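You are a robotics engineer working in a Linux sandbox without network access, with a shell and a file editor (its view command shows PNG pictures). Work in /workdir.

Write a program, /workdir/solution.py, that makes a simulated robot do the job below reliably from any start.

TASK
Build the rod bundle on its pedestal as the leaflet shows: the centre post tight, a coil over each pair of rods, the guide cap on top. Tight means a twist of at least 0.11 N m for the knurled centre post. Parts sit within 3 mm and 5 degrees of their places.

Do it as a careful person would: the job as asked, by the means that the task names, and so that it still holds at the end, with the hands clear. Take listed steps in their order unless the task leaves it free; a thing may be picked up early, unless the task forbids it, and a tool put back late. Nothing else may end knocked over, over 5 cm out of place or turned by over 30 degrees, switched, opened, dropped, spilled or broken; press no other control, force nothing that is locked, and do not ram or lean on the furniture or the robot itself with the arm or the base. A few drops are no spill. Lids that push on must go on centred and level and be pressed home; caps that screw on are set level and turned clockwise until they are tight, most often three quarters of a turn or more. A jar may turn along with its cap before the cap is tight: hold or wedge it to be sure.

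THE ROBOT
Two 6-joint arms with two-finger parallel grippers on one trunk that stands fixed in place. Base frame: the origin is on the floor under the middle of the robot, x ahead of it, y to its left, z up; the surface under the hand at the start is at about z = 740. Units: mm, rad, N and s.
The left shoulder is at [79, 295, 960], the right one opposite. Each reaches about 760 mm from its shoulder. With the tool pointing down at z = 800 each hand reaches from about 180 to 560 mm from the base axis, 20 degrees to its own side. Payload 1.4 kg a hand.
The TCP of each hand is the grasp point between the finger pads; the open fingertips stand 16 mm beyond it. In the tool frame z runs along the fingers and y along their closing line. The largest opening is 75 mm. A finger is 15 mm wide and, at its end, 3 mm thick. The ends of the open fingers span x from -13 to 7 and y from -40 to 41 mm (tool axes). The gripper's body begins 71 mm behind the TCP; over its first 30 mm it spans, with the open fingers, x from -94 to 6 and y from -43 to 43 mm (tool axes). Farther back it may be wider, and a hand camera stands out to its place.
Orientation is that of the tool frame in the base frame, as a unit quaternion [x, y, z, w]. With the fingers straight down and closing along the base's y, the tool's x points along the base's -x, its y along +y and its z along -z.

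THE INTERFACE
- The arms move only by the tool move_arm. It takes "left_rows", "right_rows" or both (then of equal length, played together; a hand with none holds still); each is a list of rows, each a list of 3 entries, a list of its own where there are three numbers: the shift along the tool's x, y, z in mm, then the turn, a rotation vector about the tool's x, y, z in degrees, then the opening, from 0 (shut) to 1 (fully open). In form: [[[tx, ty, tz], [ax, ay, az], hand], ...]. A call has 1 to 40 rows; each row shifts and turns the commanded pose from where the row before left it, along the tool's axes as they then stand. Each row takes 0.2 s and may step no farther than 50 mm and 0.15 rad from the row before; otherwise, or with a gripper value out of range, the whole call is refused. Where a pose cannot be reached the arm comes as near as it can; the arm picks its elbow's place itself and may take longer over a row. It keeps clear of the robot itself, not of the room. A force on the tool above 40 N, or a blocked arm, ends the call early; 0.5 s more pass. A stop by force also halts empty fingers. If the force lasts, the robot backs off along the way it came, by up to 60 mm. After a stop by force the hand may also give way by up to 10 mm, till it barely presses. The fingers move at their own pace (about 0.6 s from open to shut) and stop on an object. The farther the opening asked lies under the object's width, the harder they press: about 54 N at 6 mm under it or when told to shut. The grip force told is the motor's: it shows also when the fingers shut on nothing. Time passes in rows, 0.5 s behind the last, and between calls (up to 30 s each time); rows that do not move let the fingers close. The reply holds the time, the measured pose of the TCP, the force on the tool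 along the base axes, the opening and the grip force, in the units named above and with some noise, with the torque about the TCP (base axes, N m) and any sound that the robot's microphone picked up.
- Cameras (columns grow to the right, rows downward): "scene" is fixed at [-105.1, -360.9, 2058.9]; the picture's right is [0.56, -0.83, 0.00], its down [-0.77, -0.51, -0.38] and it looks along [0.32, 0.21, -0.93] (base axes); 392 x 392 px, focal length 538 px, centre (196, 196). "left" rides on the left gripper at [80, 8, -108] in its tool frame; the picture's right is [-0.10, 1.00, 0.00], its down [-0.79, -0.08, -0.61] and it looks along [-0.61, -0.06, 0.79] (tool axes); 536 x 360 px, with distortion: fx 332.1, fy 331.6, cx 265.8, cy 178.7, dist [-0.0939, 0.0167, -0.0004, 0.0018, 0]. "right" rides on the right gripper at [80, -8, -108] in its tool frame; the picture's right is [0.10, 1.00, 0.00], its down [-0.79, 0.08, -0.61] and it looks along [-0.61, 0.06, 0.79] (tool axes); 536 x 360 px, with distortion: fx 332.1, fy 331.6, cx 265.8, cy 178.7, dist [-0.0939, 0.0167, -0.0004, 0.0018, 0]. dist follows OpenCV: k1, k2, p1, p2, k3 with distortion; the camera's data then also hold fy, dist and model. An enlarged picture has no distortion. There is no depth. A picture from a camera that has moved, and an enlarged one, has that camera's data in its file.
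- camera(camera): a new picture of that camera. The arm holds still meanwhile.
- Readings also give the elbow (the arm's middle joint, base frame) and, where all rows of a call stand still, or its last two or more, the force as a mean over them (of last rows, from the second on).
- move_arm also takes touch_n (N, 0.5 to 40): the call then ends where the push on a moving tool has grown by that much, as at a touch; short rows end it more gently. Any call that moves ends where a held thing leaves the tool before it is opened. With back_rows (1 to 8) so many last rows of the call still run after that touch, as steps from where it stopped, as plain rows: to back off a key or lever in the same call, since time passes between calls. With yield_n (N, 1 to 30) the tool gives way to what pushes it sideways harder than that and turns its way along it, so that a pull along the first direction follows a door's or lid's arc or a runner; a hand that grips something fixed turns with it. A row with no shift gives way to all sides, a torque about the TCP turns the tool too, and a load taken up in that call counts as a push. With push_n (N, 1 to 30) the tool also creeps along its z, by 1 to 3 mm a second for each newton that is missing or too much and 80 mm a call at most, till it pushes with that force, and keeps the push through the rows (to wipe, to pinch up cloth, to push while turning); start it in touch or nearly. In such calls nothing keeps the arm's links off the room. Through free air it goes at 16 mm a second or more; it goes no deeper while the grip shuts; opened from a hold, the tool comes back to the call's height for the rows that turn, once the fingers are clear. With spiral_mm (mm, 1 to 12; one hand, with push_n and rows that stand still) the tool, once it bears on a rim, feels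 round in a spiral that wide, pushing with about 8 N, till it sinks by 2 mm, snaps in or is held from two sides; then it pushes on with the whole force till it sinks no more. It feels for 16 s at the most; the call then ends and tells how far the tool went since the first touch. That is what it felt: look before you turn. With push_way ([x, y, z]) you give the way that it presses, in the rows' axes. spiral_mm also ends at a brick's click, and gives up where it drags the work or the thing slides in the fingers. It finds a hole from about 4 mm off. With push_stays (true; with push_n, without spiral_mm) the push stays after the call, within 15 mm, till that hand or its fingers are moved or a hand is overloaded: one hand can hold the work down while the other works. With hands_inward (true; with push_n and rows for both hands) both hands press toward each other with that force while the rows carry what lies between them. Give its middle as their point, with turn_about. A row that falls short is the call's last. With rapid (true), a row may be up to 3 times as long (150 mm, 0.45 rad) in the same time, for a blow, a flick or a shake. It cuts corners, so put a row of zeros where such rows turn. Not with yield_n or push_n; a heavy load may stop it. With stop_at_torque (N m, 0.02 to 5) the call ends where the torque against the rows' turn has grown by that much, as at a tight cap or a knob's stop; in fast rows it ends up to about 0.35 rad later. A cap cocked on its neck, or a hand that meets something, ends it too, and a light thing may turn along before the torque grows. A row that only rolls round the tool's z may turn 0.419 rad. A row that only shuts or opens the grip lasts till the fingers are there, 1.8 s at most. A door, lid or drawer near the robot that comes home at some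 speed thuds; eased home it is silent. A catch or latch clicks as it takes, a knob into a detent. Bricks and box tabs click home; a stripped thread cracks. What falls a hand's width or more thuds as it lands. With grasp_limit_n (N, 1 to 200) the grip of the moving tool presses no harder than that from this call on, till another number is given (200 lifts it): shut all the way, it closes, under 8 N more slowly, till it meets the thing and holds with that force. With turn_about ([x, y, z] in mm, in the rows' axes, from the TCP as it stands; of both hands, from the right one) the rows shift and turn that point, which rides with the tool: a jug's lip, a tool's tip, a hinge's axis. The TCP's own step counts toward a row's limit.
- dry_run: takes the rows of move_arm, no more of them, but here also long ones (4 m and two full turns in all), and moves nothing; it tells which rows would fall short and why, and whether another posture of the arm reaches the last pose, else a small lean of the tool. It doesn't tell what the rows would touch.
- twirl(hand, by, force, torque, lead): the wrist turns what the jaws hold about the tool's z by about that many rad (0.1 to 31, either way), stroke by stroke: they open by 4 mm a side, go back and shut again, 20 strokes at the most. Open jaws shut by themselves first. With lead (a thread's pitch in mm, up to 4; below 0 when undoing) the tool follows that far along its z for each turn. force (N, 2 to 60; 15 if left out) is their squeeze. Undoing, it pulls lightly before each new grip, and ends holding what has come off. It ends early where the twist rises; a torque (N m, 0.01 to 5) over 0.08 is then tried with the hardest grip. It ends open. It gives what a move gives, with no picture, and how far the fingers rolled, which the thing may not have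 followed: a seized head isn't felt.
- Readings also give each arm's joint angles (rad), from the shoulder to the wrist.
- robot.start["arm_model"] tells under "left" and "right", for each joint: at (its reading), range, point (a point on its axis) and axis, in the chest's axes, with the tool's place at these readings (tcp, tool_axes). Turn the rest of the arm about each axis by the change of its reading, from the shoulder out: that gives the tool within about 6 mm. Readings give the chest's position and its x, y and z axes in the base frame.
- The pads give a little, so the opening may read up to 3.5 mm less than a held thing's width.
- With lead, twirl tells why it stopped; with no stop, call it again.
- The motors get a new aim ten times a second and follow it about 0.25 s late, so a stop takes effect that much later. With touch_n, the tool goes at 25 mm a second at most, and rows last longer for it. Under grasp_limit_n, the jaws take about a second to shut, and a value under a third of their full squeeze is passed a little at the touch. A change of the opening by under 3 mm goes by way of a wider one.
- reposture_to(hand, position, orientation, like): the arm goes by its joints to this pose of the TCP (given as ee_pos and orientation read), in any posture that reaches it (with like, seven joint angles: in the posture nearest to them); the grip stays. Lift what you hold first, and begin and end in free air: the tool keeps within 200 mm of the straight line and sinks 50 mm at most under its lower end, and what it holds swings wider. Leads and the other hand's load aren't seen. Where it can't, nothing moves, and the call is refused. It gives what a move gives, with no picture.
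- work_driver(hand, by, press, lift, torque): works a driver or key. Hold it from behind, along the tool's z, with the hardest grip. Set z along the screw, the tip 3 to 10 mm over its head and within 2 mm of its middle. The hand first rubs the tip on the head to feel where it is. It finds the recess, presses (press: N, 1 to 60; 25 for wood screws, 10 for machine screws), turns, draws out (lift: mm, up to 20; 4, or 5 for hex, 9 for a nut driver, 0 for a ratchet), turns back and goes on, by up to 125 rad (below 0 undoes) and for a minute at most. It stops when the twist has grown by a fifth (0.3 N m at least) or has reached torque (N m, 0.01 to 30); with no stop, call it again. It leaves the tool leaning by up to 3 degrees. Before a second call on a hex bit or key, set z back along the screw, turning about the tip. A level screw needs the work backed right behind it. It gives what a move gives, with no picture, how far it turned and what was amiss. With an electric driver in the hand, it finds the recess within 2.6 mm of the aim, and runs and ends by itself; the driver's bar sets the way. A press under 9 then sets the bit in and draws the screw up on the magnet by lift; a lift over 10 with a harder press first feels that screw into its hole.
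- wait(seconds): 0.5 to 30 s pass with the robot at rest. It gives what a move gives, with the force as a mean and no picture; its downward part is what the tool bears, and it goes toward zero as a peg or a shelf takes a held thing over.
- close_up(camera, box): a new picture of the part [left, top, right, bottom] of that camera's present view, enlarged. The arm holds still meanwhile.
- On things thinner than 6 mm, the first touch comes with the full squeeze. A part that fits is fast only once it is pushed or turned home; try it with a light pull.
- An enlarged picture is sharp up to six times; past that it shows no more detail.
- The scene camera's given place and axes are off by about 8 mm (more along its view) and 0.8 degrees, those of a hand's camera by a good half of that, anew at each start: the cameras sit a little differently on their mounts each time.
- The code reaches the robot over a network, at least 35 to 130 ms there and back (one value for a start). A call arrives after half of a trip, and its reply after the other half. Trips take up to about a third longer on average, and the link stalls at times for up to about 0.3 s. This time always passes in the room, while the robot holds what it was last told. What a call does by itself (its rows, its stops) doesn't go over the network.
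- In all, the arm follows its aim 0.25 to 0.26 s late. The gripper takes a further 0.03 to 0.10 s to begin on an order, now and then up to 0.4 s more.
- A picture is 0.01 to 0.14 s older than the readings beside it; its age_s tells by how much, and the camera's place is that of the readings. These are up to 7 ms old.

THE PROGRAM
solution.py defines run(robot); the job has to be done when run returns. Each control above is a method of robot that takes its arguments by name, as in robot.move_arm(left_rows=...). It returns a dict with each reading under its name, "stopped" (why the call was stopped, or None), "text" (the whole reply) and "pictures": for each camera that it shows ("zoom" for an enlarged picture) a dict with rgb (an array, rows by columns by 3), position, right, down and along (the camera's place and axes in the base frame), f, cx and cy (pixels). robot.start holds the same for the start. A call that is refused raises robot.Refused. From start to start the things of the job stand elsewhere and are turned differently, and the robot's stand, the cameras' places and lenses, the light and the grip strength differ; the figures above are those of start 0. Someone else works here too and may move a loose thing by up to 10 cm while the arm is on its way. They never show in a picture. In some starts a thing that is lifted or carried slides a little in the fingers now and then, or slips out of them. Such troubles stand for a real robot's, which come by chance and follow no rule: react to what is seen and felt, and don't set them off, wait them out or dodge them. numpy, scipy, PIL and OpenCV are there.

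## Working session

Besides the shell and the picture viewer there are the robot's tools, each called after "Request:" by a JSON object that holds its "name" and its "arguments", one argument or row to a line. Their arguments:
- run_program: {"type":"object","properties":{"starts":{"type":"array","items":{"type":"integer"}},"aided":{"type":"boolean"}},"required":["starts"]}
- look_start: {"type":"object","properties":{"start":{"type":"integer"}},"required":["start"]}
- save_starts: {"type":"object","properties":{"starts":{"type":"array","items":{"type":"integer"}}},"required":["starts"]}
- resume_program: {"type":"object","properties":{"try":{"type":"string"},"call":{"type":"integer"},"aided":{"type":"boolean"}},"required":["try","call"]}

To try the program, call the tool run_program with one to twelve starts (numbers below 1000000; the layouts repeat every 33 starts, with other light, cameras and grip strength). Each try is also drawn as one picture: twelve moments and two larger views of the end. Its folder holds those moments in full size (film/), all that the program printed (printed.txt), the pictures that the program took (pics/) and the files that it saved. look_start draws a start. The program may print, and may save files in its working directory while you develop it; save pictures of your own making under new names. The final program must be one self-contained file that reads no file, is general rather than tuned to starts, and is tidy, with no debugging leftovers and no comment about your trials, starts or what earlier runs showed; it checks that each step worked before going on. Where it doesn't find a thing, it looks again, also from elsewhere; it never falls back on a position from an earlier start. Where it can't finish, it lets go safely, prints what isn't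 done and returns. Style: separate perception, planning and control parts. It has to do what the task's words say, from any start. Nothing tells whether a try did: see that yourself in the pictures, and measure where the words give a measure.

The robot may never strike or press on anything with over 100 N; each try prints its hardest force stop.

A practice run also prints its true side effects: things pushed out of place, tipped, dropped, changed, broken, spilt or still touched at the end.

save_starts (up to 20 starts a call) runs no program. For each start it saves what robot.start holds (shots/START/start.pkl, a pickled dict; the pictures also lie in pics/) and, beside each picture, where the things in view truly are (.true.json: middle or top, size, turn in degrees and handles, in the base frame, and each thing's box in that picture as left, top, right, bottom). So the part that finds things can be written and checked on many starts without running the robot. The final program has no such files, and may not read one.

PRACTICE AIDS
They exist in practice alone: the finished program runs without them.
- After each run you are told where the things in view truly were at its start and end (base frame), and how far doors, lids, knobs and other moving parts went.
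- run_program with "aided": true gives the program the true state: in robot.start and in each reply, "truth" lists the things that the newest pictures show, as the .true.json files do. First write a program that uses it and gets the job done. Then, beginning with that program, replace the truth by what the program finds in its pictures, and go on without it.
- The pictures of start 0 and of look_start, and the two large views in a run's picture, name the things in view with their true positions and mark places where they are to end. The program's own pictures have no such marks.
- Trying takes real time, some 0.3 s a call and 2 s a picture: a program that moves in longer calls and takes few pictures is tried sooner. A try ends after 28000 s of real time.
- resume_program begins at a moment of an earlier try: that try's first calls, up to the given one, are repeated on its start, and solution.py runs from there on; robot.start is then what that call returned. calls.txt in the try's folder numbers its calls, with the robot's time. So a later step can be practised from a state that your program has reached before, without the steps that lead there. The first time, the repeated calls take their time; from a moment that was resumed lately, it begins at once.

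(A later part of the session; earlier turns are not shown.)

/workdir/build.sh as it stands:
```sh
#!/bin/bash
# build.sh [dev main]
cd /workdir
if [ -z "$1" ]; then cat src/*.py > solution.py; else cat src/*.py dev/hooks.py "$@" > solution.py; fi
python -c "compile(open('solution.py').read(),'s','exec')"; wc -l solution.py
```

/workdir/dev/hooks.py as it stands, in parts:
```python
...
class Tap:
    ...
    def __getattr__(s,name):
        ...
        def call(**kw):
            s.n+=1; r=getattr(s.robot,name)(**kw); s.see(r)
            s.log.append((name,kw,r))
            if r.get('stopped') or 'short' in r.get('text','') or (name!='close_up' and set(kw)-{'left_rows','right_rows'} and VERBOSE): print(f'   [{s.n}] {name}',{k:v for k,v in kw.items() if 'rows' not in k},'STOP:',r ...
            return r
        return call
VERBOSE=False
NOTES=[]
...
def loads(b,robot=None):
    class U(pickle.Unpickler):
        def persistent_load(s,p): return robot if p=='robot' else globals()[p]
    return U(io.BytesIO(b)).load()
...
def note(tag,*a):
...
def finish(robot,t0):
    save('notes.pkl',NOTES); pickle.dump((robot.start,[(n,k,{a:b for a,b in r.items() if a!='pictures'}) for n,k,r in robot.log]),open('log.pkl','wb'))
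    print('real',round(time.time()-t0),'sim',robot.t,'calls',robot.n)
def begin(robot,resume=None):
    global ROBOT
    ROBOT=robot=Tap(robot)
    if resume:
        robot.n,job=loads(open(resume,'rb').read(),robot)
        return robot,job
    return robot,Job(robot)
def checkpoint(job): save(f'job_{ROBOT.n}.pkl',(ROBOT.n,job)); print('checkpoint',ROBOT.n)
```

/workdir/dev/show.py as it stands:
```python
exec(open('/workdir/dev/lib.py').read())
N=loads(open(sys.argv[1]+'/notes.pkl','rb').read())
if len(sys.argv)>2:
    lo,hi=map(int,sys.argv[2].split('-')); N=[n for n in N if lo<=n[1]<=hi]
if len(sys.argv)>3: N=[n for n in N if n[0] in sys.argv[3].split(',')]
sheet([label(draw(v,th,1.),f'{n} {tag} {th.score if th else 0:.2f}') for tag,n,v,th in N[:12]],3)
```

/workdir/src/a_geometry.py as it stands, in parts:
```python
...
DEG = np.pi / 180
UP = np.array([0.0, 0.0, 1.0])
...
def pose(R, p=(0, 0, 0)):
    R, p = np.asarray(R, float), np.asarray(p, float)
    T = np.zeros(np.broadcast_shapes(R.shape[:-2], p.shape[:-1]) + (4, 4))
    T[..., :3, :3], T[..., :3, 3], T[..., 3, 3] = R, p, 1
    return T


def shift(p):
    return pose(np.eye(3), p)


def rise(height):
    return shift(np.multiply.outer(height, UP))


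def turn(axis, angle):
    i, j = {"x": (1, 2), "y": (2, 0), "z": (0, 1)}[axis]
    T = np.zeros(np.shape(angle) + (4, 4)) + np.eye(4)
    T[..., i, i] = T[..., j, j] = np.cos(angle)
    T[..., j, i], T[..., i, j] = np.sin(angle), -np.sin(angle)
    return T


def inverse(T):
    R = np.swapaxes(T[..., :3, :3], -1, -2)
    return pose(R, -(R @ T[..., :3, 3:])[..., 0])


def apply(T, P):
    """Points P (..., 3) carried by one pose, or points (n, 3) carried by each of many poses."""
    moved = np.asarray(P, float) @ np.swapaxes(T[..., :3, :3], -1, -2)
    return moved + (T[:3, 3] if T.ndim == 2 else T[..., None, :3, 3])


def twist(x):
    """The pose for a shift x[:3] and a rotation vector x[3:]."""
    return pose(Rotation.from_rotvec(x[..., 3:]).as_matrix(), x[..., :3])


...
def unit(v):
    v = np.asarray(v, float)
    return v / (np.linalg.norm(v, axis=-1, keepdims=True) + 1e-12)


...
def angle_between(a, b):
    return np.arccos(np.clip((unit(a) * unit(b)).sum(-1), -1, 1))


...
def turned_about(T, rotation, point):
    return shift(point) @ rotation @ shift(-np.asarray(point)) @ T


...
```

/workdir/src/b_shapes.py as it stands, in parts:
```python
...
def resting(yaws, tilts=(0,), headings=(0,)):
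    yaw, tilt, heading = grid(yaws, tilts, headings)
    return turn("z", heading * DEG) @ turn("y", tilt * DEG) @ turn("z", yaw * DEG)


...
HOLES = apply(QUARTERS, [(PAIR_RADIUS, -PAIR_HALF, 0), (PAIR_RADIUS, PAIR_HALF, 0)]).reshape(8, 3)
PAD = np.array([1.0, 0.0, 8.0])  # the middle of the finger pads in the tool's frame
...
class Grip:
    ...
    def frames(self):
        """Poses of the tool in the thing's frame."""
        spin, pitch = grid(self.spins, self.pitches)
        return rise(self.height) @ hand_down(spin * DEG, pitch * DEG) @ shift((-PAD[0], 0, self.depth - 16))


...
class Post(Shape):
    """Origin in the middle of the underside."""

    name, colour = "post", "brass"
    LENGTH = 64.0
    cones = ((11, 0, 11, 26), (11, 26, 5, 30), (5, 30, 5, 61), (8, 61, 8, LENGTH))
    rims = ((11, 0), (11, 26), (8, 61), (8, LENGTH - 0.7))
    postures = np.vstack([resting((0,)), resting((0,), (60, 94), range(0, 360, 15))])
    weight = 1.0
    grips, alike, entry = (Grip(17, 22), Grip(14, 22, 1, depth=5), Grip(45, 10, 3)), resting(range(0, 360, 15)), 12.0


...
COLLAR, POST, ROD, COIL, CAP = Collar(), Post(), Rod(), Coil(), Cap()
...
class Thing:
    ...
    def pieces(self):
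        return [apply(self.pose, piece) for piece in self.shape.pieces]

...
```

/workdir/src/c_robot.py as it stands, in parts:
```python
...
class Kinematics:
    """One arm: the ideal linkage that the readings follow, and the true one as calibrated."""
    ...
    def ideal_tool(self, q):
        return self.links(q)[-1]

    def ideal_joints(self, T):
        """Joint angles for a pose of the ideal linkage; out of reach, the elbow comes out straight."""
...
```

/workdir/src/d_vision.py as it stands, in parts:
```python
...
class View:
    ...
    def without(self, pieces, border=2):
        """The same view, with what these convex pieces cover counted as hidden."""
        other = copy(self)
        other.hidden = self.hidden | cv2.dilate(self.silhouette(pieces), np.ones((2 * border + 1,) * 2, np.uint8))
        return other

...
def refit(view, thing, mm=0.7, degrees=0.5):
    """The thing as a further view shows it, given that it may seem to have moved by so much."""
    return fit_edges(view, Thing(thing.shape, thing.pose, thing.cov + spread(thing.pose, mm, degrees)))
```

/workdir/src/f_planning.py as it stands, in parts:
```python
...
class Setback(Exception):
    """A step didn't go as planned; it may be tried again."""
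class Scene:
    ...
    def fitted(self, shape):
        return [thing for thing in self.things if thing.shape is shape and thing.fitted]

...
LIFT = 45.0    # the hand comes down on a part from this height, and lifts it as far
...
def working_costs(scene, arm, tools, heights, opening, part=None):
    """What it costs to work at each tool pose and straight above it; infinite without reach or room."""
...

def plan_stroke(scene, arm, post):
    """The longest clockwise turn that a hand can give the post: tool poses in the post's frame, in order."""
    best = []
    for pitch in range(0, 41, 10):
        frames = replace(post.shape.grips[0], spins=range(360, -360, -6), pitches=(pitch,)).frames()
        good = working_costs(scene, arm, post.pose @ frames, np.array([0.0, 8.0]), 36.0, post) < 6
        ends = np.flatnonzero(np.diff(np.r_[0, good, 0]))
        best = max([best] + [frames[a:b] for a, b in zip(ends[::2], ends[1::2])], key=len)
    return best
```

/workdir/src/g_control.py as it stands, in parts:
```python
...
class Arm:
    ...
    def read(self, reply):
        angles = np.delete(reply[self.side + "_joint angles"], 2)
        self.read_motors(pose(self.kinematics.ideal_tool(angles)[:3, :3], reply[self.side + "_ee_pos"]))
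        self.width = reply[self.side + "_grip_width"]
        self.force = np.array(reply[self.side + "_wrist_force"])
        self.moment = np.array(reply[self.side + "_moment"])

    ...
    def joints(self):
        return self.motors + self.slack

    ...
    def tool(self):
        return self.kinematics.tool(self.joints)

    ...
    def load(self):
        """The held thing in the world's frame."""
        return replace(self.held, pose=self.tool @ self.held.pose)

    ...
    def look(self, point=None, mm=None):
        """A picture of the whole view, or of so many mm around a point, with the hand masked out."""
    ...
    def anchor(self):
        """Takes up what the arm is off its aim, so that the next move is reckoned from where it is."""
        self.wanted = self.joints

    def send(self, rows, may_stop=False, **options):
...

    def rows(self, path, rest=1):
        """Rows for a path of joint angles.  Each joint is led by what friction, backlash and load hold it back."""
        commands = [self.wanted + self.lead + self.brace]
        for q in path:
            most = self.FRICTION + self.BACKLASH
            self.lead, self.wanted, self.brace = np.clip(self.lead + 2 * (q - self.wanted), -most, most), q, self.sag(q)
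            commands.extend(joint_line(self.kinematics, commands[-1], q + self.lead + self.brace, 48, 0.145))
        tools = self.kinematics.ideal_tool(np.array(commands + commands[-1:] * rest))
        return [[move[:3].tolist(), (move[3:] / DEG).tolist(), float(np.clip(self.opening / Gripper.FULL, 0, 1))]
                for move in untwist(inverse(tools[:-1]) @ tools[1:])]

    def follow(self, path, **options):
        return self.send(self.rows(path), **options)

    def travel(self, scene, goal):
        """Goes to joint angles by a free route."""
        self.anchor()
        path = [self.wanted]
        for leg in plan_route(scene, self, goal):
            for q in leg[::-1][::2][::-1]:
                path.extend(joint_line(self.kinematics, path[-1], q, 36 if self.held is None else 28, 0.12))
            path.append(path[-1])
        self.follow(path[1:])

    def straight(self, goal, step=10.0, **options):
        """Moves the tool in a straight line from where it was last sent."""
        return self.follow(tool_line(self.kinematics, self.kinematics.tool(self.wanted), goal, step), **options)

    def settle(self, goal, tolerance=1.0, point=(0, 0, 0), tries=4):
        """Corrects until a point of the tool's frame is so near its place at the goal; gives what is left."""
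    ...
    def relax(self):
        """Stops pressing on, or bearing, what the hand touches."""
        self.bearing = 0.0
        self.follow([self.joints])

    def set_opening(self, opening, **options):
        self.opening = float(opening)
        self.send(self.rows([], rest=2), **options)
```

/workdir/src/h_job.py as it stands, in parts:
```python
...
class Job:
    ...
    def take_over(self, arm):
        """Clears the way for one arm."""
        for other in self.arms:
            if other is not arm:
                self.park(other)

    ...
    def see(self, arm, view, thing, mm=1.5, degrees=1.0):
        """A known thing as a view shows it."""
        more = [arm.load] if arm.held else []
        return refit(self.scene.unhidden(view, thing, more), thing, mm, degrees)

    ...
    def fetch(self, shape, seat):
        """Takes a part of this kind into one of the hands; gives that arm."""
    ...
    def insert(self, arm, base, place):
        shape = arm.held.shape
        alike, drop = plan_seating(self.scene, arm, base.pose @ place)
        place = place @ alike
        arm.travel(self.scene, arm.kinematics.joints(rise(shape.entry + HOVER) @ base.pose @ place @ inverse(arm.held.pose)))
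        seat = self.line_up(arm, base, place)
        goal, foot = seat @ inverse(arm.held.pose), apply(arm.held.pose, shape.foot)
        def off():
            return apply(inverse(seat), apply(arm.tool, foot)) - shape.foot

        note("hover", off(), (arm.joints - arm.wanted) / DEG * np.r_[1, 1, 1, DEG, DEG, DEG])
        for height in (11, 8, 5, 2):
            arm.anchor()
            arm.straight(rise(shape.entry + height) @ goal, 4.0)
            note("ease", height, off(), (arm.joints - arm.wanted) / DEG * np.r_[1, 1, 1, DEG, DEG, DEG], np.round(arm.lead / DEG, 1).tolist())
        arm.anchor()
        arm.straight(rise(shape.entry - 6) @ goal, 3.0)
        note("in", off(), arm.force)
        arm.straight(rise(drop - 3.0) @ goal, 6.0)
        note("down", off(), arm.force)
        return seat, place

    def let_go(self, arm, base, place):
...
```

```bash
cd /workdir && python - <<'E'
p='src/g_control.py'; s=open(p).read()
s=s.replace("    def rows(self, path, rest=1):","    def rows(self, path, rest=0, pace=1):")
s=s.replace("q + self.lead + self.brace, 48, 0.145))","q + self.lead + self.brace, 48 * pace, 0.145 * pace))")
s=s.replace("""    def follow(self, path, **options):
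        return self.send(self.rows(path), **options)
""","""    def follow(self, path, rest=0, **options):
        return self.send(self.rows(path, rest, 3 if options.get("rapid") else 1), **options)
""")
s=s.replace("36 if self.held is None else 28, 0.12))","44 if self.held is None else 36, 0.14))")
s=s.replace("self.send(self.rows([], rest=2), **options)","self.follow([], rest=1, **options)")
open(p,'w').write(s)

p='src/f_planning.py'; s=open(p).read()
s=s[:s.index('def plan_stroke')]+'''def plan_stroke(scene, arms, post):
    """The longest clockwise turn that a hand can give the post: the arm, and its tool's poses in order."""
    strokes = []
    for arm in arms:
        for pitch in range(0, 41, 10):
            tools = post.pose @ replace(POST.grips[0], spins=range(360, -360, -7), pitches=(pitch,)).frames()
            good = working_costs(scene, arm, tools, np.array([0, LIFT]), POST.LOOSE, post) < 7
            ends = np.flatnonzero(np.diff(np.r_[0, good, 0]))
            strokes += [(b - a - pitch / 5, arm, tools[a:b]) for a, b in zip(ends[::2], ends[1::2]) if b - a > 5]
    if not strokes:
        raise Setback("no hand can turn the post")
    return max(strokes, key=lambda stroke: stroke[0])[1:]
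'''
open(p,'w').write(s)

p='src/b_shapes.py'; s=open(p).read()
s=s.replace('''    LENGTH = 64.0
    cones = ((11, 0''','''    LENGTH, THREAD, LEAD = 64.0, 5.0, 1.25
    LOOSE = 38.0  # an opening at which the fingers swing freely round it
    cones = ((11, 0''')
s=s.replace("resting(range(0, 360, 15)), 12.0\n","resting(range(0, 360, 15)), 7.0\n")
open(p,'w').write(s)

p='src/h_job.py'; s=open(p).read()
old=s[s.index('        note("hover", off()'):s.index('        return seat, place')]
new='''        note("hover", off())
        for height in (8, 3):
            arm.anchor()
            arm.straight(rise(shape.entry + height) @ goal, 4.0)
            note("ease", height, off())
        arm.anchor()
        arm.straight(rise(shape.entry - 7) @ goal, 3.0)
        note("in", off(), arm.force)
        arm.straight(rise(drop - 5.0) @ goal, 6.0)
        note("down", off(), arm.force)
'''
s=s.replace(old,new)
s+='''
    def screw_down(self, post):
        arm, tools = plan_stroke(self.scene, self.arms, post)
        note("stroke", arm.side, len(tools), arm.kinematics.joints(tools[0]) / DEG * np.r_[1, 1, 1, DEG, DEG, DEG])
        self.take_over(arm)
        arm.opening = POST.LOOSE
        arm.travel(self.scene, arm.kinematics.joints(rise(LIFT) @ tools[0]))
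        arm.anchor()
        arm.straight(tools[0])
        free = []
        for stroke in range(int(30 / (len(tools) * 7 * DEG)) + 3):
            sunk = rise(-min(stroke * len(tools) * 7 / 360 * POST.LEAD, POST.THREAD))
            arm.settle(sunk @ tools[0], 2.0, PAD, 2)
            arm.set_opening(0, grasp_limit_n=20)
            reply = arm.follow(arm.kinematics.joints(rise(-3.0) @ sunk @ tools[2::2]), rest=2, rapid=True, stop_at_torque=0.08, may_stop=True)
            note("turn", stroke, reply["stopped"], arm.width, np.round(arm.moment, 2).tolist(), apply(inverse(post.pose), apply(arm.tool, PAD)))
            free.append(arm.moment[2])
            arm.relax()
            arm.set_opening(POST.LOOSE)
            arm.anchor()
            here = np.argmin(angle_between(tools[:, :3, 1], arm.tool[:3, 1]))
            arm.follow(arm.kinematics.joints(sunk @ tools[:here + 1:2][::-1]), rapid=True)
            if reply["stopped"]:
                break
        arm.settle(sunk @ tools[1], 1.5, PAD, 2)
        arm.set_opening(0, grasp_limit_n=200)
        arm.relax()
        for step in range(14):
            arm.follow([arm.kinematics.joints(turned_about(arm.kinematics.tool(arm.wanted), turn("z", -(1 if step < 8 else 3) * DEG), post.pose[:3, 3]))], rest=3)
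            arm.look() if step % 3 == 0 else None
            note("tighten", step, np.round(arm.moment, 2).tolist(), (arm.wanted - arm.joints)[5] / DEG, arm.joints[5] / DEG, [(t['yaw']) for t in ROBOT.last_truth if 'post' in t['name'] or 'collar' in t['name']], ROBOT.log[-1][2]['text'][-60:] if 'crack' in str(ROBOT.log[-2:]) else '')
        arm.relax()
        arm.set_opening(POST.LOOSE)
        arm.anchor()
        arm.straight(rise(LIFT) @ arm.tool)
        post.pose = rise(-POST.THREAD) @ post.pose
'''
open(p,'w').write(s)

s=open('dev/hooks.py').read()
s=s.replace("s.n+=1; r=getattr(s.robot,name)(**kw); s.see(r)","s.n+=1; t=time.time(); r=getattr(s.robot,name)(**kw); s.see(r); SPENT[name]=SPENT.get(name,0)+round(time.time()-t,2)")
s=s.replace("VERBOSE=False","VERBOSE=False; SPENT={}")
s=s.replace("'calls',robot.n)","'calls',robot.n,{k:round(v) for k,v in SPENT.items()})")
open('dev/hooks.py','w').write(s)
E
cat > dev/m3.py <<'E'
def run(robot):
    t0=time.time(); robot,job=begin(robot,'/workdir/runs/013_start29/job_96.pkl')
    try:
        arm=job.arms[1]; k=arm.kinematics; seat,place=job.dev
        post=job.let_go(arm,job.collar,rise(25.))
        job.screw_down(post); checkpoint(job)
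        C=job.collar.pose
        for h in sorted(HOLES,key=lambda h:-apply(C,h)[0])[:2]:
            place=shift(h-UP*ROD.entry)
            arm=job.fetch(ROD,C@place)
            seat,place=job.insert(arm,job.collar,place)
            job.let_go(arm,job.collar,place); checkpoint(job)
    except Exception: traceback.print_exc(file=sys.stdout)
    finish(robot,t0)
E
./build.sh dev/m3.py
```

```text
1739 solution.py
```

Request:
{"name": "resume_program", "arguments": {
  "try": "013_start29",
  "call": 96,
  "aided": true
}}

```text
start 29: the program ran to its end; ended at 378 s after 102 calls; force stops 0; side effects: rods rod is still touched; picture: runs/018_start29/film.png
truly, at the start (base frame, mm): rod collar middle [266.0, -331.0, 776.0], turned -169.0 degrees; blue-tipped rod middle [386.0, 262.0, 810.0], turned -90.0 degrees; blue-tipped rod middle [386.0, 224.0, 810.0], turned -90.0 degrees; blue-tipped rod middle [386.0, 186.0, 810.0], turned -90.0 degrees; blue-tipped rod middle [386.0, 148.0, 810.0], turned -90.0 degrees; blue-tipped rod middle [430.0, 262.0, 810.0], turned -90.0 degrees; blue-tipped rod middle [430.0, 224.0, 810.0], turned -90.0 degrees; blue-tipped rod middle [430.0, 186.0, 810.0], turned -90.0 degrees; blue-tipped rod middle [430.0, 148.0, 810.0], turned -90.0 degrees; tied copper coil middle [623.0, 342.0, 757.0], turned -95.0 degrees; tied copper coil middle [479.0, 337.0, 757.0], turned 169.0 degrees; tied copper coil middle [481.0, 201.0, 762.0], turned 56.0 degrees; tied copper coil middle [213.0, 80.0, 757.0], turned -163.0 degrees; guide cap middle [412.0, -384.0, 762.0], turned 111.0 degrees; knurled centre post middle [229.0, -114.0, 772.0], turned -81.0 degrees; setting pedestal middle [380.0, -10.0, 761.0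], turned -90.0 degrees
truly, at the end (base frame, mm): rod collar middle [380.0, -10.0, 805.0], turned 90.0 degrees; blue-tipped rod middle [386.0, 262.0, 810.0], turned -90.0 degrees; blue-tipped rod middle [386.0, 224.0, 810.0], turned -90.0 degrees; blue-tipped rod middle [413.0, -6.0, 869.0], turned -107.0 degrees; blue-tipped rod middle [407.0, 1.0, 846.0], turned 102.0 degrees; blue-tipped rod middle [430.0, 262.0, 810.0], turned -90.0 degrees; blue-tipped rod middle [430.0, 224.0, 810.0], turned -90.0 degrees; blue-tipped rod middle [430.0, 186.0, 810.0], turned -90.0 degrees; blue-tipped rod middle [430.0, 148.0, 810.0], turned -90.0 degrees; tied copper coil middle [623.0, 342.0, 757.0], turned -95.0 degrees; tied copper coil middle [479.0, 337.0, 757.0], turned 169.0 degrees; tied copper coil middle [479.0, 199.0, 761.0], turned 53.0 degrees; tied copper coil middle [213.0, 80.0, 757.0], turned -163.0 degrees; guide cap middle [412.0, -384.0, 762.0], turned 111.0 degrees; knurled centre post middle [380.0, -10.0, 858.0], turned 149.0 degrees; setting pedestal middle [380.0, -10.0, 761.0], turned -90.0 degrees
s] closed: 0.64 6.60 [-0.4 -0.3  0.6  0.   0.1  0.2]
[177 334s] held: rod [388.3 146.2 854.6] tilt 1.1 sc 0.92 [ 0.7 -0.4  0.2  0.1 -0.1  0.2]
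[179 343s] held: rod [414.7  -3.8 878.6] tilt 0.2 sc 0.80 [-0.1  0.   0.1  0.1  0.1  0.2]
[179 343s] base: collar [385.1 -13.2 807.3] tilt 0.4 sc 0.98 [-1.2  0.4  1.8 -0.2 -0.3 -1.1]
[179 343s] hover: [-1.3 -0.3 32.6]
[180 344s] ease: 8 [-1.  -2.2 27.5]
[181 345s] ease: 3 [-2.  -1.2 29.1]
[182 346s] in: [-0.8 -1.6 16.3] [0.8 0.9 0.9]
[183 348s] down: [-0.3 -1.5  1.4] [2.3 1.1 3.7]
[187 352s] placed: rod [414.3  -1.7 844. ] tilt 0.6 sc 0.87 [-0.4 -1.9 -2.  -0.4  0.6  1. ]
[187 352s] under: collar [386.2 -12.3 807.6] tilt 0.2 sc 0.99
checkpoint 187
[187 352s] grasp: left cost 5.2 w 7/31 pitch 20 h 100 rod [390.8 185.6 811.3] tilt 0.0 sc 0.00
[189 360s] pregrasp: rod [391.3 187.  811.5] tilt 0.5 sc 0.84
[192 363s] closed: 0.58 6.70 [ 0.4 -0.3  1.6 -0.1  0.  -0. ]
[195 366s] held: rod [389.6 187.3 853.2] tilt 1.9 sc 0.85 [ 0.6 -0.2  0.3  0.2 -1.5 -0.5]
[197 374s] held: rod [412.8 -39.6 883.9] tilt 24.2 sc 0.78 [ -1.2  -0.2  -1.3   0.8 -24.4  -1.2]
[197 374s] base: collar [385.9 -12.4 807.1] tilt 0.2 sc 0.83 [-0.4 -0.4  1.6 -0.2  0.1 -1. ]
[197 374s] hover: [  9.3 -40.5  43.4]
   [198] move_arm {} STOP: None | left hand out of reach, approached as far as the arm can: row 5 (row 5: joint 4 at its end (1 is at the shoulder); short by 9.0 mm and 0.087 rad) / left joints allow a turn about the tool's z of: [1.222, 0.0]
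Traceback (most recent call last):
  File "solution.py", line 1736, in run
    seat,place=job.insert(arm,job.collar,place)
               ~~~~~~~~~~^^^^^^^^^^^^^^^^^^^^^^
  File "solution.py", line 1600, in insert
    arm.straight(rise(shape.entry + height) @ goal, 4.0)
    ~~~~~~~~~~~~^^^^^^^^^^^^^^^^^^^^^^^^^^^^^^^^^^^^^^^^
  File "solution.py", line 1381, in straight
    return self.follow(tool_line(self.kinematics, self.kinematics.tool(self.wanted), goal, step), **options)
           ~~~~~~~~~~~^^^^^^^^^^^^^^^^^^^^^^^^^^^^^^^^^^^^^^^^^^^^^^^^^^^^^^^^^^^^^^^^^^^^^^^^^^^^^^^^^^^^^^
  File "solution.py", line 1367, in follow
    return self.send(self.rows(path, rest, 3 if options.get("rapid") else 1), **options)
           ~~~~~~~~~^^^^^^^^^^^^^^^^^^^^^^^^^^^^^^^^^^^^^^^^^^^^^^^^^^^^^^^^^^^^^^^^^^^^
  File "solution.py", line 1345, in send
    raise Stopped(reply["stopped"] or "a pose was out of reach")
<run_path>.Stopped: a pose was out of reach
real 336 sim 377.9 calls 198 {'move_arm': 310, 'close_up': 14}
```

```bash
cd /workdir && cut -c1-200 runs/018_start29/printed.txt | head -36; python dev/show.py runs/018_start29 140-999
```

```text
[100 181s] placed: post [385.6 -12.9 863.6] tilt 0.7 sc 0.85 [-0.7 -0.4 -0.8  1.1 -1.1  0.3]
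[100 181s] under: collar [385.3 -12.  806.9] tilt 0.9 sc 0.87
[100 181s] stroke: right 34 [  47.3   36.5   84.9   59.6   89.  -107.6]
[104 200s] turn: 0 None 21.10 [0.09, -0.06, 0.04] [-0.1  1.  15.2]
[109 214s] turn: 1 None 21.00 [-0.05, 0.09, 0.04] [ 1.4  1.6 14.1]
[114 227s] turn: 2 None 21.20 [0.06, -0.07, 0.04] [ 0.8  1.3 14.3]
[119 242s] turn: 3 None 21.00 [-0.05, -0.02, 0.07] [ 1.1  1.2 13.5]
[125 258s] turn: 4 None 21.10 [0.1, -0.06, 0.06] [ 0.2  1.2 13.2]
[131 273s] turn: 5 None 21.10 [-0.04, 0.09, 0.04] [ 0.3  1.3 12. ]
   [136] move_arm {'rapid': True, 'stop_at_torque': 0.08} STOP: stopped in row 6 (right hand): the torque grew by the amount asked; the commanded pose is now the measured one | right joints allow a tu
[136 283s] turn: 6 stopped in row 6 (right hand): the torque grew by the amount asked; the commanded pose is now the measured one 21.40 [-0.03, -0.01, -0.06] [ 1.6 -1.8 13.9]
[145 292s] tighten: 0 [0.12, -0.12, 0.11] -0.18 -98.78 [89.0, 161.0] 
[146 294s] tighten: 1 [0.16, 0.04, 0.13] 0.34 -98.29 [89.0, 160.0] 
[147 295s] tighten: 2 [0.11, -0.01, 0.14] 0.68 -97.61 [89.0, 160.0] 
[149 296s] tighten: 3 [0.18, 0.05, 0.17] 0.37 -96.29 [89.0, 159.0] 
[150 298s] tighten: 4 [0.12, 0.07, 0.19] 0.39 -95.30 [89.0, 158.0] 
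[151 299s] tighten: 5 [0.16, 0.08, 0.17] 0.52 -94.42 [89.0, 157.0] 
[153 300s] tighten: 6 [0.08, 0.02, 0.24] 0.62 -93.51 [89.0, 156.0] 
[154 302s] tighten: 7 [0.15, 0.03, 0.13] 0.63 -92.52 [89.0, 155.0] 
[155 303s] tighten: 8 [0.17, -0.06, 0.22] 0.58 -89.47 [89.0, 152.0] 
[157 305s] tighten: 9 [0.17, -0.07, 0.2] 0.64 -86.54 [89.0, 149.0] 
[158 306s] tighten: 10 [0.2, -0.12, 0.31] 1.58 -84.50 [89.0, 148.0] 
[159 308s] tighten: 11 [0.14, -0.04, 0.41] 1.62 -81.59 [89.0, 147.0] 
[161 309s] tighten: 12 [0.14, -0.04, 0.36] 1.75 -78.78 [89.0, 147.0] 
[162 311s] tighten: 13 [0.11, 0.0, 0.3] 1.22 -75.33 [89.0, 148.0] 
checkpoint 165
[168 322s] inspect: rack [412.9 204.6 758.2] tilt 0.3 sc 1.00
[168 322s] grasp: left cost 3.8 w 7/31 pitch -20 h 100 rod [390.6 147.6 811.4] tilt 0.0 sc 0.00
[170 327s] pregrasp: rod [391.4 146.7 811.4] tilt 0.3 sc 0.78
[174 332s] closed: 0.64 6.60 [-0.4 -0.3  0.6  0.   0.1  0.2]
[177 334s] held: rod [388.3 146.2 854.6] tilt 1.1 sc 0.92 [ 0.7 -0.4  0.2  0.1 -0.1  0.2]
[179 343s] held: rod [414.7  -3.8 878.6] tilt 0.2 sc 0.80 [-0.1  0.   0.1  0.1  0.1  0.2]
[179 343s] base: collar [385.1 -13.2 807.3] tilt 0.4 sc 0.98 [-1.2  0.4  1.8 -0.2 -0.3 -1.1]
[179 343s] hover: [-1.3 -0.3 32.6]
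[180 344s] ease: 8 [-1.  -2.2 27.5]
[181 345s] ease: 3 [-2.  -1.2 29.1]
```

View /workdir/v/a.png

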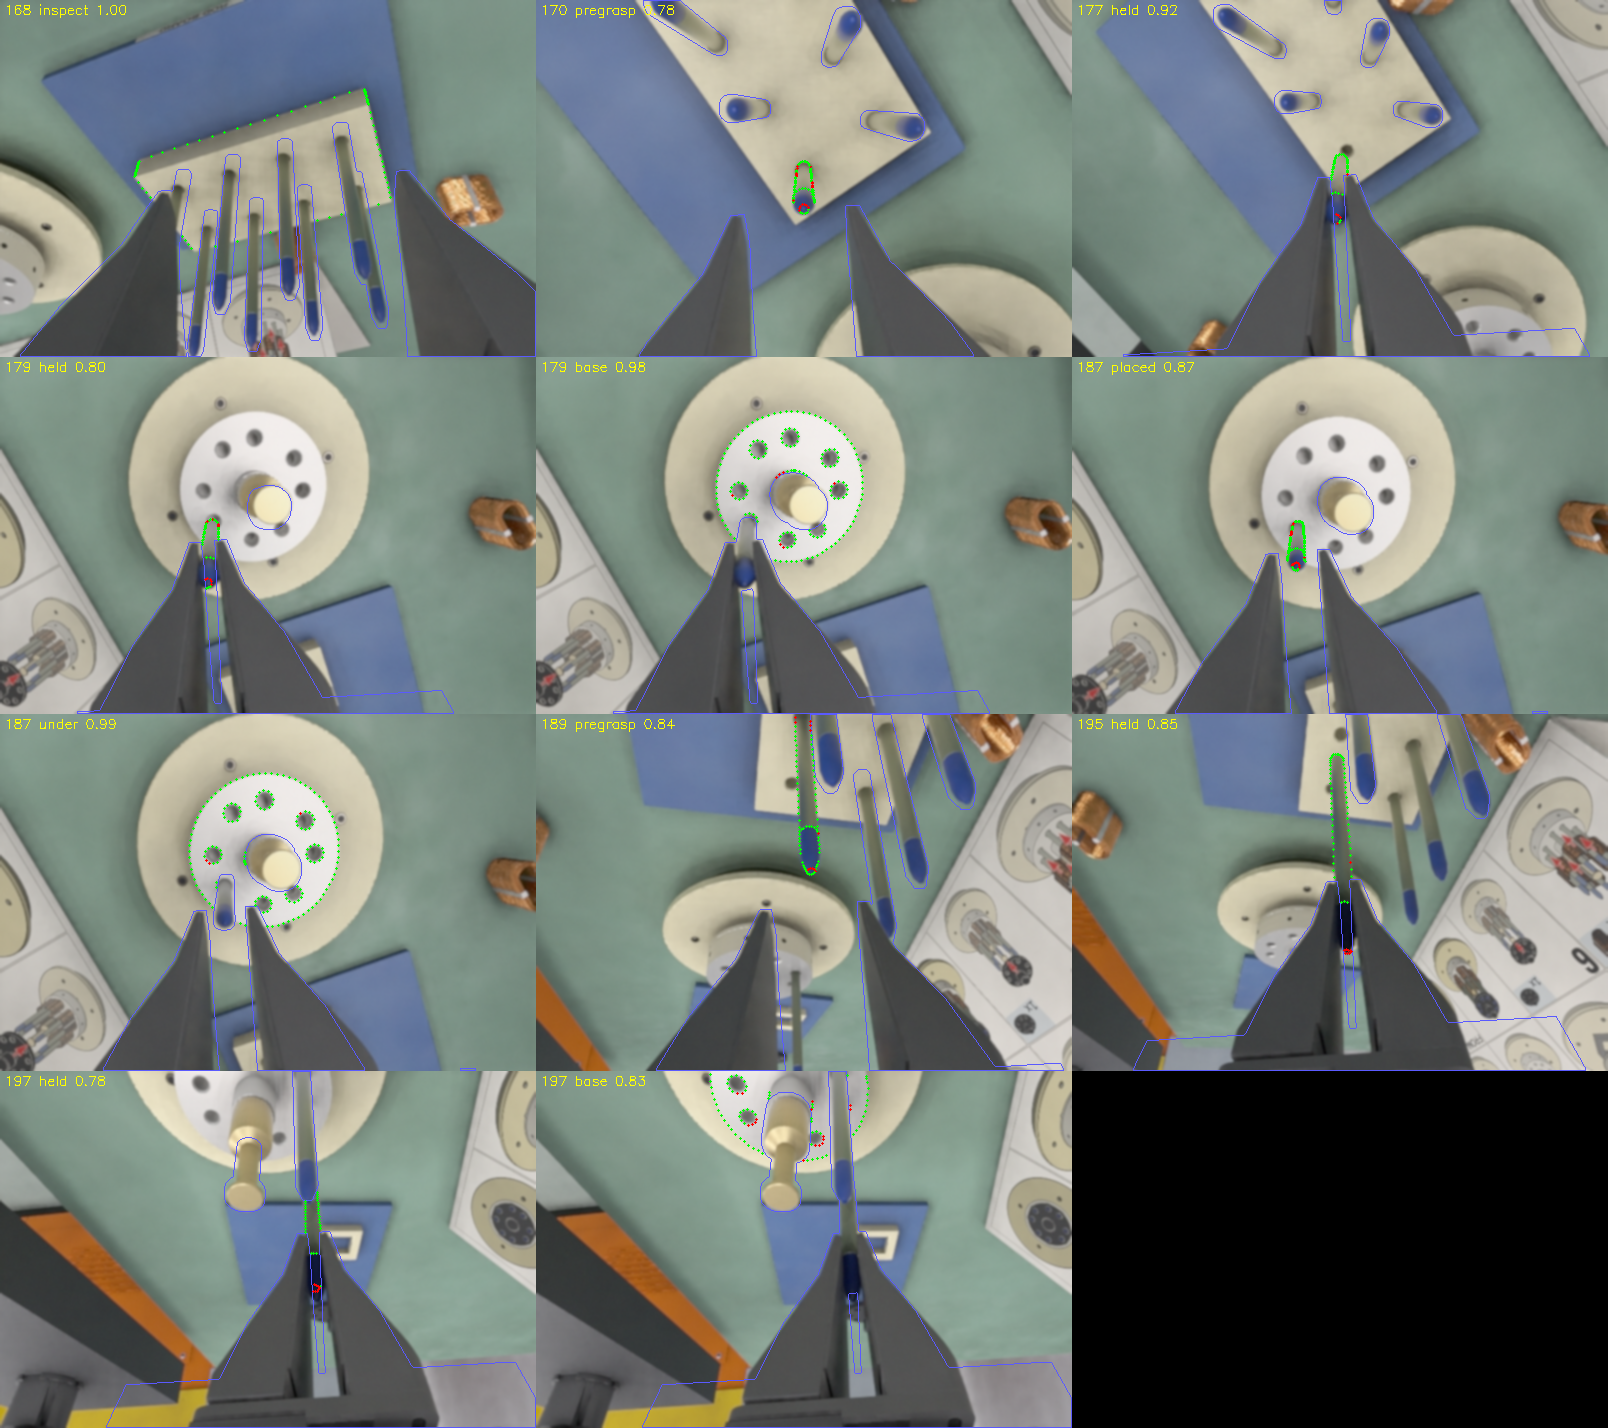

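```bash
cd /workdir && cat > dev/k4.py <<'E'
exec(open('dev/lib.py').read())
start,log=pickle.load(open(sys.argv[1]+'/log.pkl','rb')); side=sys.argv[2]; n0=int(sys.argv[3]); lo,hi=map(int,sys.argv[4].split('-'))
k=Kinematics(side)
def Q(r):
    q=np.delete(r[side+'_joint angles'],2); return k.ideal_joints(pose(k.ideal_tool(q)[:3,:3],r[side+'_ee_pos']))
pq=Q(start); cmd=k.ideal_tool(pq); pc=pq
for i,(name,kw,r) in enumerate(log):
    if name!='move_arm' or side+'_rows' not in kw: continue
    for row in kw[side+'_rows']: cmd=cmd@twist(np.r_[row[0],np.array(row[1])*DEG])
    q=Q(r)
    if r['stopped']: cmd=k.ideal_tool(q)
    c=k.ideal_joints(cmd)
    if lo<=n0+i+1<=hi: print(n0+i+1,len(kw[side+'_rows']),'dc',np.clip((c-pc)/DEG,-9,9).round(1),'dq',np.clip((q-pq)/DEG,-9,9).round(1),'e',((c-q)/DEG).round(1),'dC',(cmd[:3,3]-k.ideal_tool(pc)[:3,3]).round(1),'dX',(k.ideal_tool(q)[:3,3]-k.ideal_tool(pq)[:3,3]).round(1))
    pc,pq=c,q
E
python dev/k4.py runs/018_start29 left 96 169-186 | sed 's/  */ /g'
cat > dev/t10.py <<'E'
exec(open('dev/lib.py').read())
n,job=loads(open('runs/018_start29/job_165.pkl','rb').read())
for run in ('016_start29','017_start29','018_start29'):
  for tag,n,v,th in loads(open(f'runs/{run}/notes.pkl','rb').read()):
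    if tag in('post','under','base'):
        v2=v.without(job.scene.fitted(POST)[0].pieces()); c=refit(v2,job.collar,2,1.5); c=refit(v2,c,1,1); p=refit(v2.without(c.pieces()),job.pedestal,2,1); 
        d=apply(inverse(p.pose),c.pose[:3,3])-UP*34; ray=unit(apply(inverse(p.pose),v.eye)-UP*34)
        print(n,tag,d,'ray',ray,round(c.score,2),round(p.score,2),'cw',c.pose[:3,3],'pw',p.pose[:3,3])
E
python dev/t10.py
```

```text
169 15 dc [ 9. 9. -9. 9. 9. -9.] dq [ 9. 9. -9. 9. 9. -9.] e [ 0. 1. -1.1 0.7 0.4 -0.6] dC [ 79.1 -99.7 5. ] dX [ 74.1 -104.1 2. ]
171 3 dc [-1.5 2.5 2.4 -4.7 0.1 -0.8] dq [-1.2 2.6 1.2 -4. 0. -1.1] e [-0.3 0.9 0.1 -0. 0.4 -0.3] dC [ 6. 7.1 -25.2] dX [ 8.1 2.8 -21.2]
172 4 dc [ 0.1 1.9 2.1 -3.9 -0. 0.1] dq [-0.3 2. 2.2 -4.1 -0. -0.2] e [0.1 0.8 0. 0.2 0.4 0.1] dC [ -0.7 -0.5 -20. ] dX [ 1. 1.2 -21. ]
173 1 dc [ 0.8 -0.3 0.4 -0. 0.1 0.7] dq [ 0.5 -0. 0.3 0. -0. 0.4] e [0.4 0.5 0.2 0.1 0.5 0.4] dC [-3.9 -3.1 0.6] dX [-3. -1.7 -0.7]
174 1 dc [0. 0. 0. 0. 0. 0.] dq [ 0.2 -0.1 0.3 -0.2 0.2 -0. ] e [ 0.2 0.6 -0.1 0.3 0.3 0.4] dC [ 0. 0. -0.] dX [-0.8 -0.1 -0.4]
175 1 dc [ 0.1 0.1 0.2 -0.2 0.1 -0.2] dq [ 0.3 0. 0.1 -0.1 0.4 0. ] e [ 0. 0.7 -0.1 0.3 0. 0.1] dC [-0.3 0.1 -1.1] dX [-0.3 -0.6 0.1]
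176 5 dc [ 0.2 -4.7 -5.5 9. 0.4 -0.2] dq [ 0.3 -3.5 -4.8 9. 0. 0. ] e [-0.1 -0.4 -0.8 0.5 0.4 -0.1] dC [ 1.2 -1.3 51.5] dX [-3.3 0.4 41.7]
178 36 dc [-9. 9. -9. 0.8 -9. 9. ] dq [-9. 9. -9. 1.6 -9. 9. ] e [ 0. -1. 0.5 -0.3 0.1 0.4] dC [ 27.4 -143.5 24.7] dX [ 30.3 -144.4 26.1]
180 1 dc [ 0.2 0.3 0.4 -0.4 0.1 -0.9] dq [ 0.1 -0. 1. -0.9 0.3 -0.3] e [ 0.1 -0.7 -0.1 0.1 -0. -0.2] dC [-1.7 -0.5 -3.8] dX [-0.9 0.7 -4.5]
181 1 dc [ 0.2 1.3 -0.7 -0.2 -0.5 -0.3] dq [ 0.2 0. -0.3 0.1 -0. -0.5] e [ 0.1 0.6 -0.4 -0.1 -0.5 0. ] dC [ 0.5 -3.3 -6.1] dX [-0.8 -1.9 1.4]
182 5 dc [ 0.2 1. 2.1 -2.3 -0.4 0.7] dq [ 0.1 0.9 1.5 -2. -0.1 0.4] e [ 0.2 0.7 0.2 -0.5 -0.7 0.3] dC [ -2.5 -1.4 -15.6] dX [ -0.4 -0.7 -12.9]
183 4 dc [ 0. 1.1 2.9 -4. 0. 0.1] dq [ 0.1 0.7 2.3 -3. 0. 0.1] e [ 0.2 1.1 0.7 -1.4 -0.7 0.3] dC [ -0.3 -0.2 -20. ] dX [ -0.4 -0.3 -14.9]
184 1 dc [-0.3 -1.5 -1.1 1.8 0.5 0. ] dq [-0. -0.1 0.1 0. 0.1 0.1] e [-0. -0.3 -0.4 0.4 -0.4 0.2] dC [ 2.3 2.6 14.8] dX [0.3 0.5 0.3]
185 1 dc [0. 0. 0. 0. 0. 0.] dq [-0.1 0. -0. -0. -0. -0. ] e [ 0. -0.3 -0.4 0.4 -0.4 0.2] dC [ 0. -0. -0.] dX [ 0.4 0.3 -0.1]
186 5 dc [-0.2 -1.8 -7.4 9. -0. -0.3] dq [-0.2 -1.5 -7.5 9. -0. -0.2] e [-0. -0.6 -0.4 0.1 -0.4 0.1] dC [ 0.4 1.9 45.1] dX [-0.7 2. 42.6]
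97 post [-0.31  0.24  1.35] ray [-0.26  0.39  0.88] 0.91 0.98 cw [385.36 -11.78 806.94] pw [385.82 -11.9  771.59]
99 post [-0.37  0.84  0.94] ray [-0.09  0.48  0.87] 0.96 1.0 cw [384.51 -12.04 807.32] pw [384.92 -12.61 772.38]
101 post [-0.21  0.72  1.22] ray [-0.2   0.46  0.87] 0.83 1.0 cw [383.11 -10.66 806.58] pw [383.43 -11.37 771.35]
103 post [-0.26  0.93  1.01] ray [-0.09  0.48  0.87] 0.95 0.97 cw [385.18 -11.91 807.23] pw [385.55 -12.61 772.21]
105 post [-0.23  1.05  0.91] ray [-0.06  0.47  0.88] 0.92 0.97 cw [385.06 -11.87 806.9 ] pw [385.44 -12.72 771.98]
107 post [-0.19  1.05  1.03] ray [-0.05  0.44  0.9 ] 0.93 1.0 cw [384.32 -10.22 807.03] pw [384.6  -11.03 772.  ]
109 post [-0.22  1.05  1.02] ray [-0.05  0.44  0.9 ] 0.94 1.0 cw [384.28 -10.25 806.99] pw [384.57 -11.07 771.96]
111 post [-0.23  1.09  1.07] ray [-0.05  0.44  0.9 ] 0.93 1.0 cw [384.15 -10.37 806.87] pw [384.43 -11.25 771.79]
113 post [-0.21  0.98  1.05] ray [-0.05  0.44  0.9 ] 0.93 1.0 cw [384.19 -10.38 806.92] pw [384.47 -11.19 771.86]
112 post [ 0.72 -0.23  1.47] ray [ 0.46 -0.17  0.87] 0.97 0.98 cw [387.45 -13.72 807.3 ] pw [386.9  -13.46 771.83]
122 post [ 0.83 -0.1   1.36] ray [ 0.46 -0.16  0.88] 0.94 0.97 cw [387.26 -13.94 807.26] pw [386.65 -13.85 771.9 ]
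132 post [ 0.74 -0.26  1.36] ray [ 0.45 -0.15  0.88] 0.93 0.97 cw [387.33 -13.87 807.13] pw [386.82 -13.64 771.76]
143 post [ 0.64 -0.07  1.34] ray [ 0.45 -0.15  0.88] 0.92 0.99 cw [387.23 -13.89 807.18] pw [386.76 -13.81 771.84]
154 post [ 0.73 -0.15  1.35] ray [ 0.45 -0.14  0.88] 0.95 0.99 cw [387.32 -13.74 807.15] pw [386.74 -13.57 771.8 ]
163 post [ 0.72 -0.19  1.39] ray [ 0.45 -0.15  0.88] 0.94 0.99 cw [387.28 -13.99 807.3 ] pw [386.68 -13.83 771.91]
173 post [0.8  0.   1.36] ray [ 0.46 -0.15  0.88] 0.95 0.99 cw [387.53 -13.76 807.42] pw [386.97 -13.73 772.06]
100 under [-0.58  0.5   1.32] ray [-0.21  0.32  0.92] 0.9 1.0 cw [385.32 -12.   807.48] pw [385.88 -12.25 772.16]
179 base [-0.11 -0.47  2.26] ray [ 0.06 -0.1   0.99] 0.98 0.95 cw [385.18 -13.31 807.66] pw [385.5  -13.01 771.4 ]
187 under [-0.17 -0.13  2.95] ray [ 0.05 -0.1   0.99] 0.99 0.96 cw [386.22 -12.27 808.32] pw [386.54 -12.21 771.37]
197 base [0.15 0.67 2.01] ray [0.16 0.45 0.88] 0.84 1.0 cw [385.98 -12.11 808.05] pw [385.85 -12.95 772.04]
```

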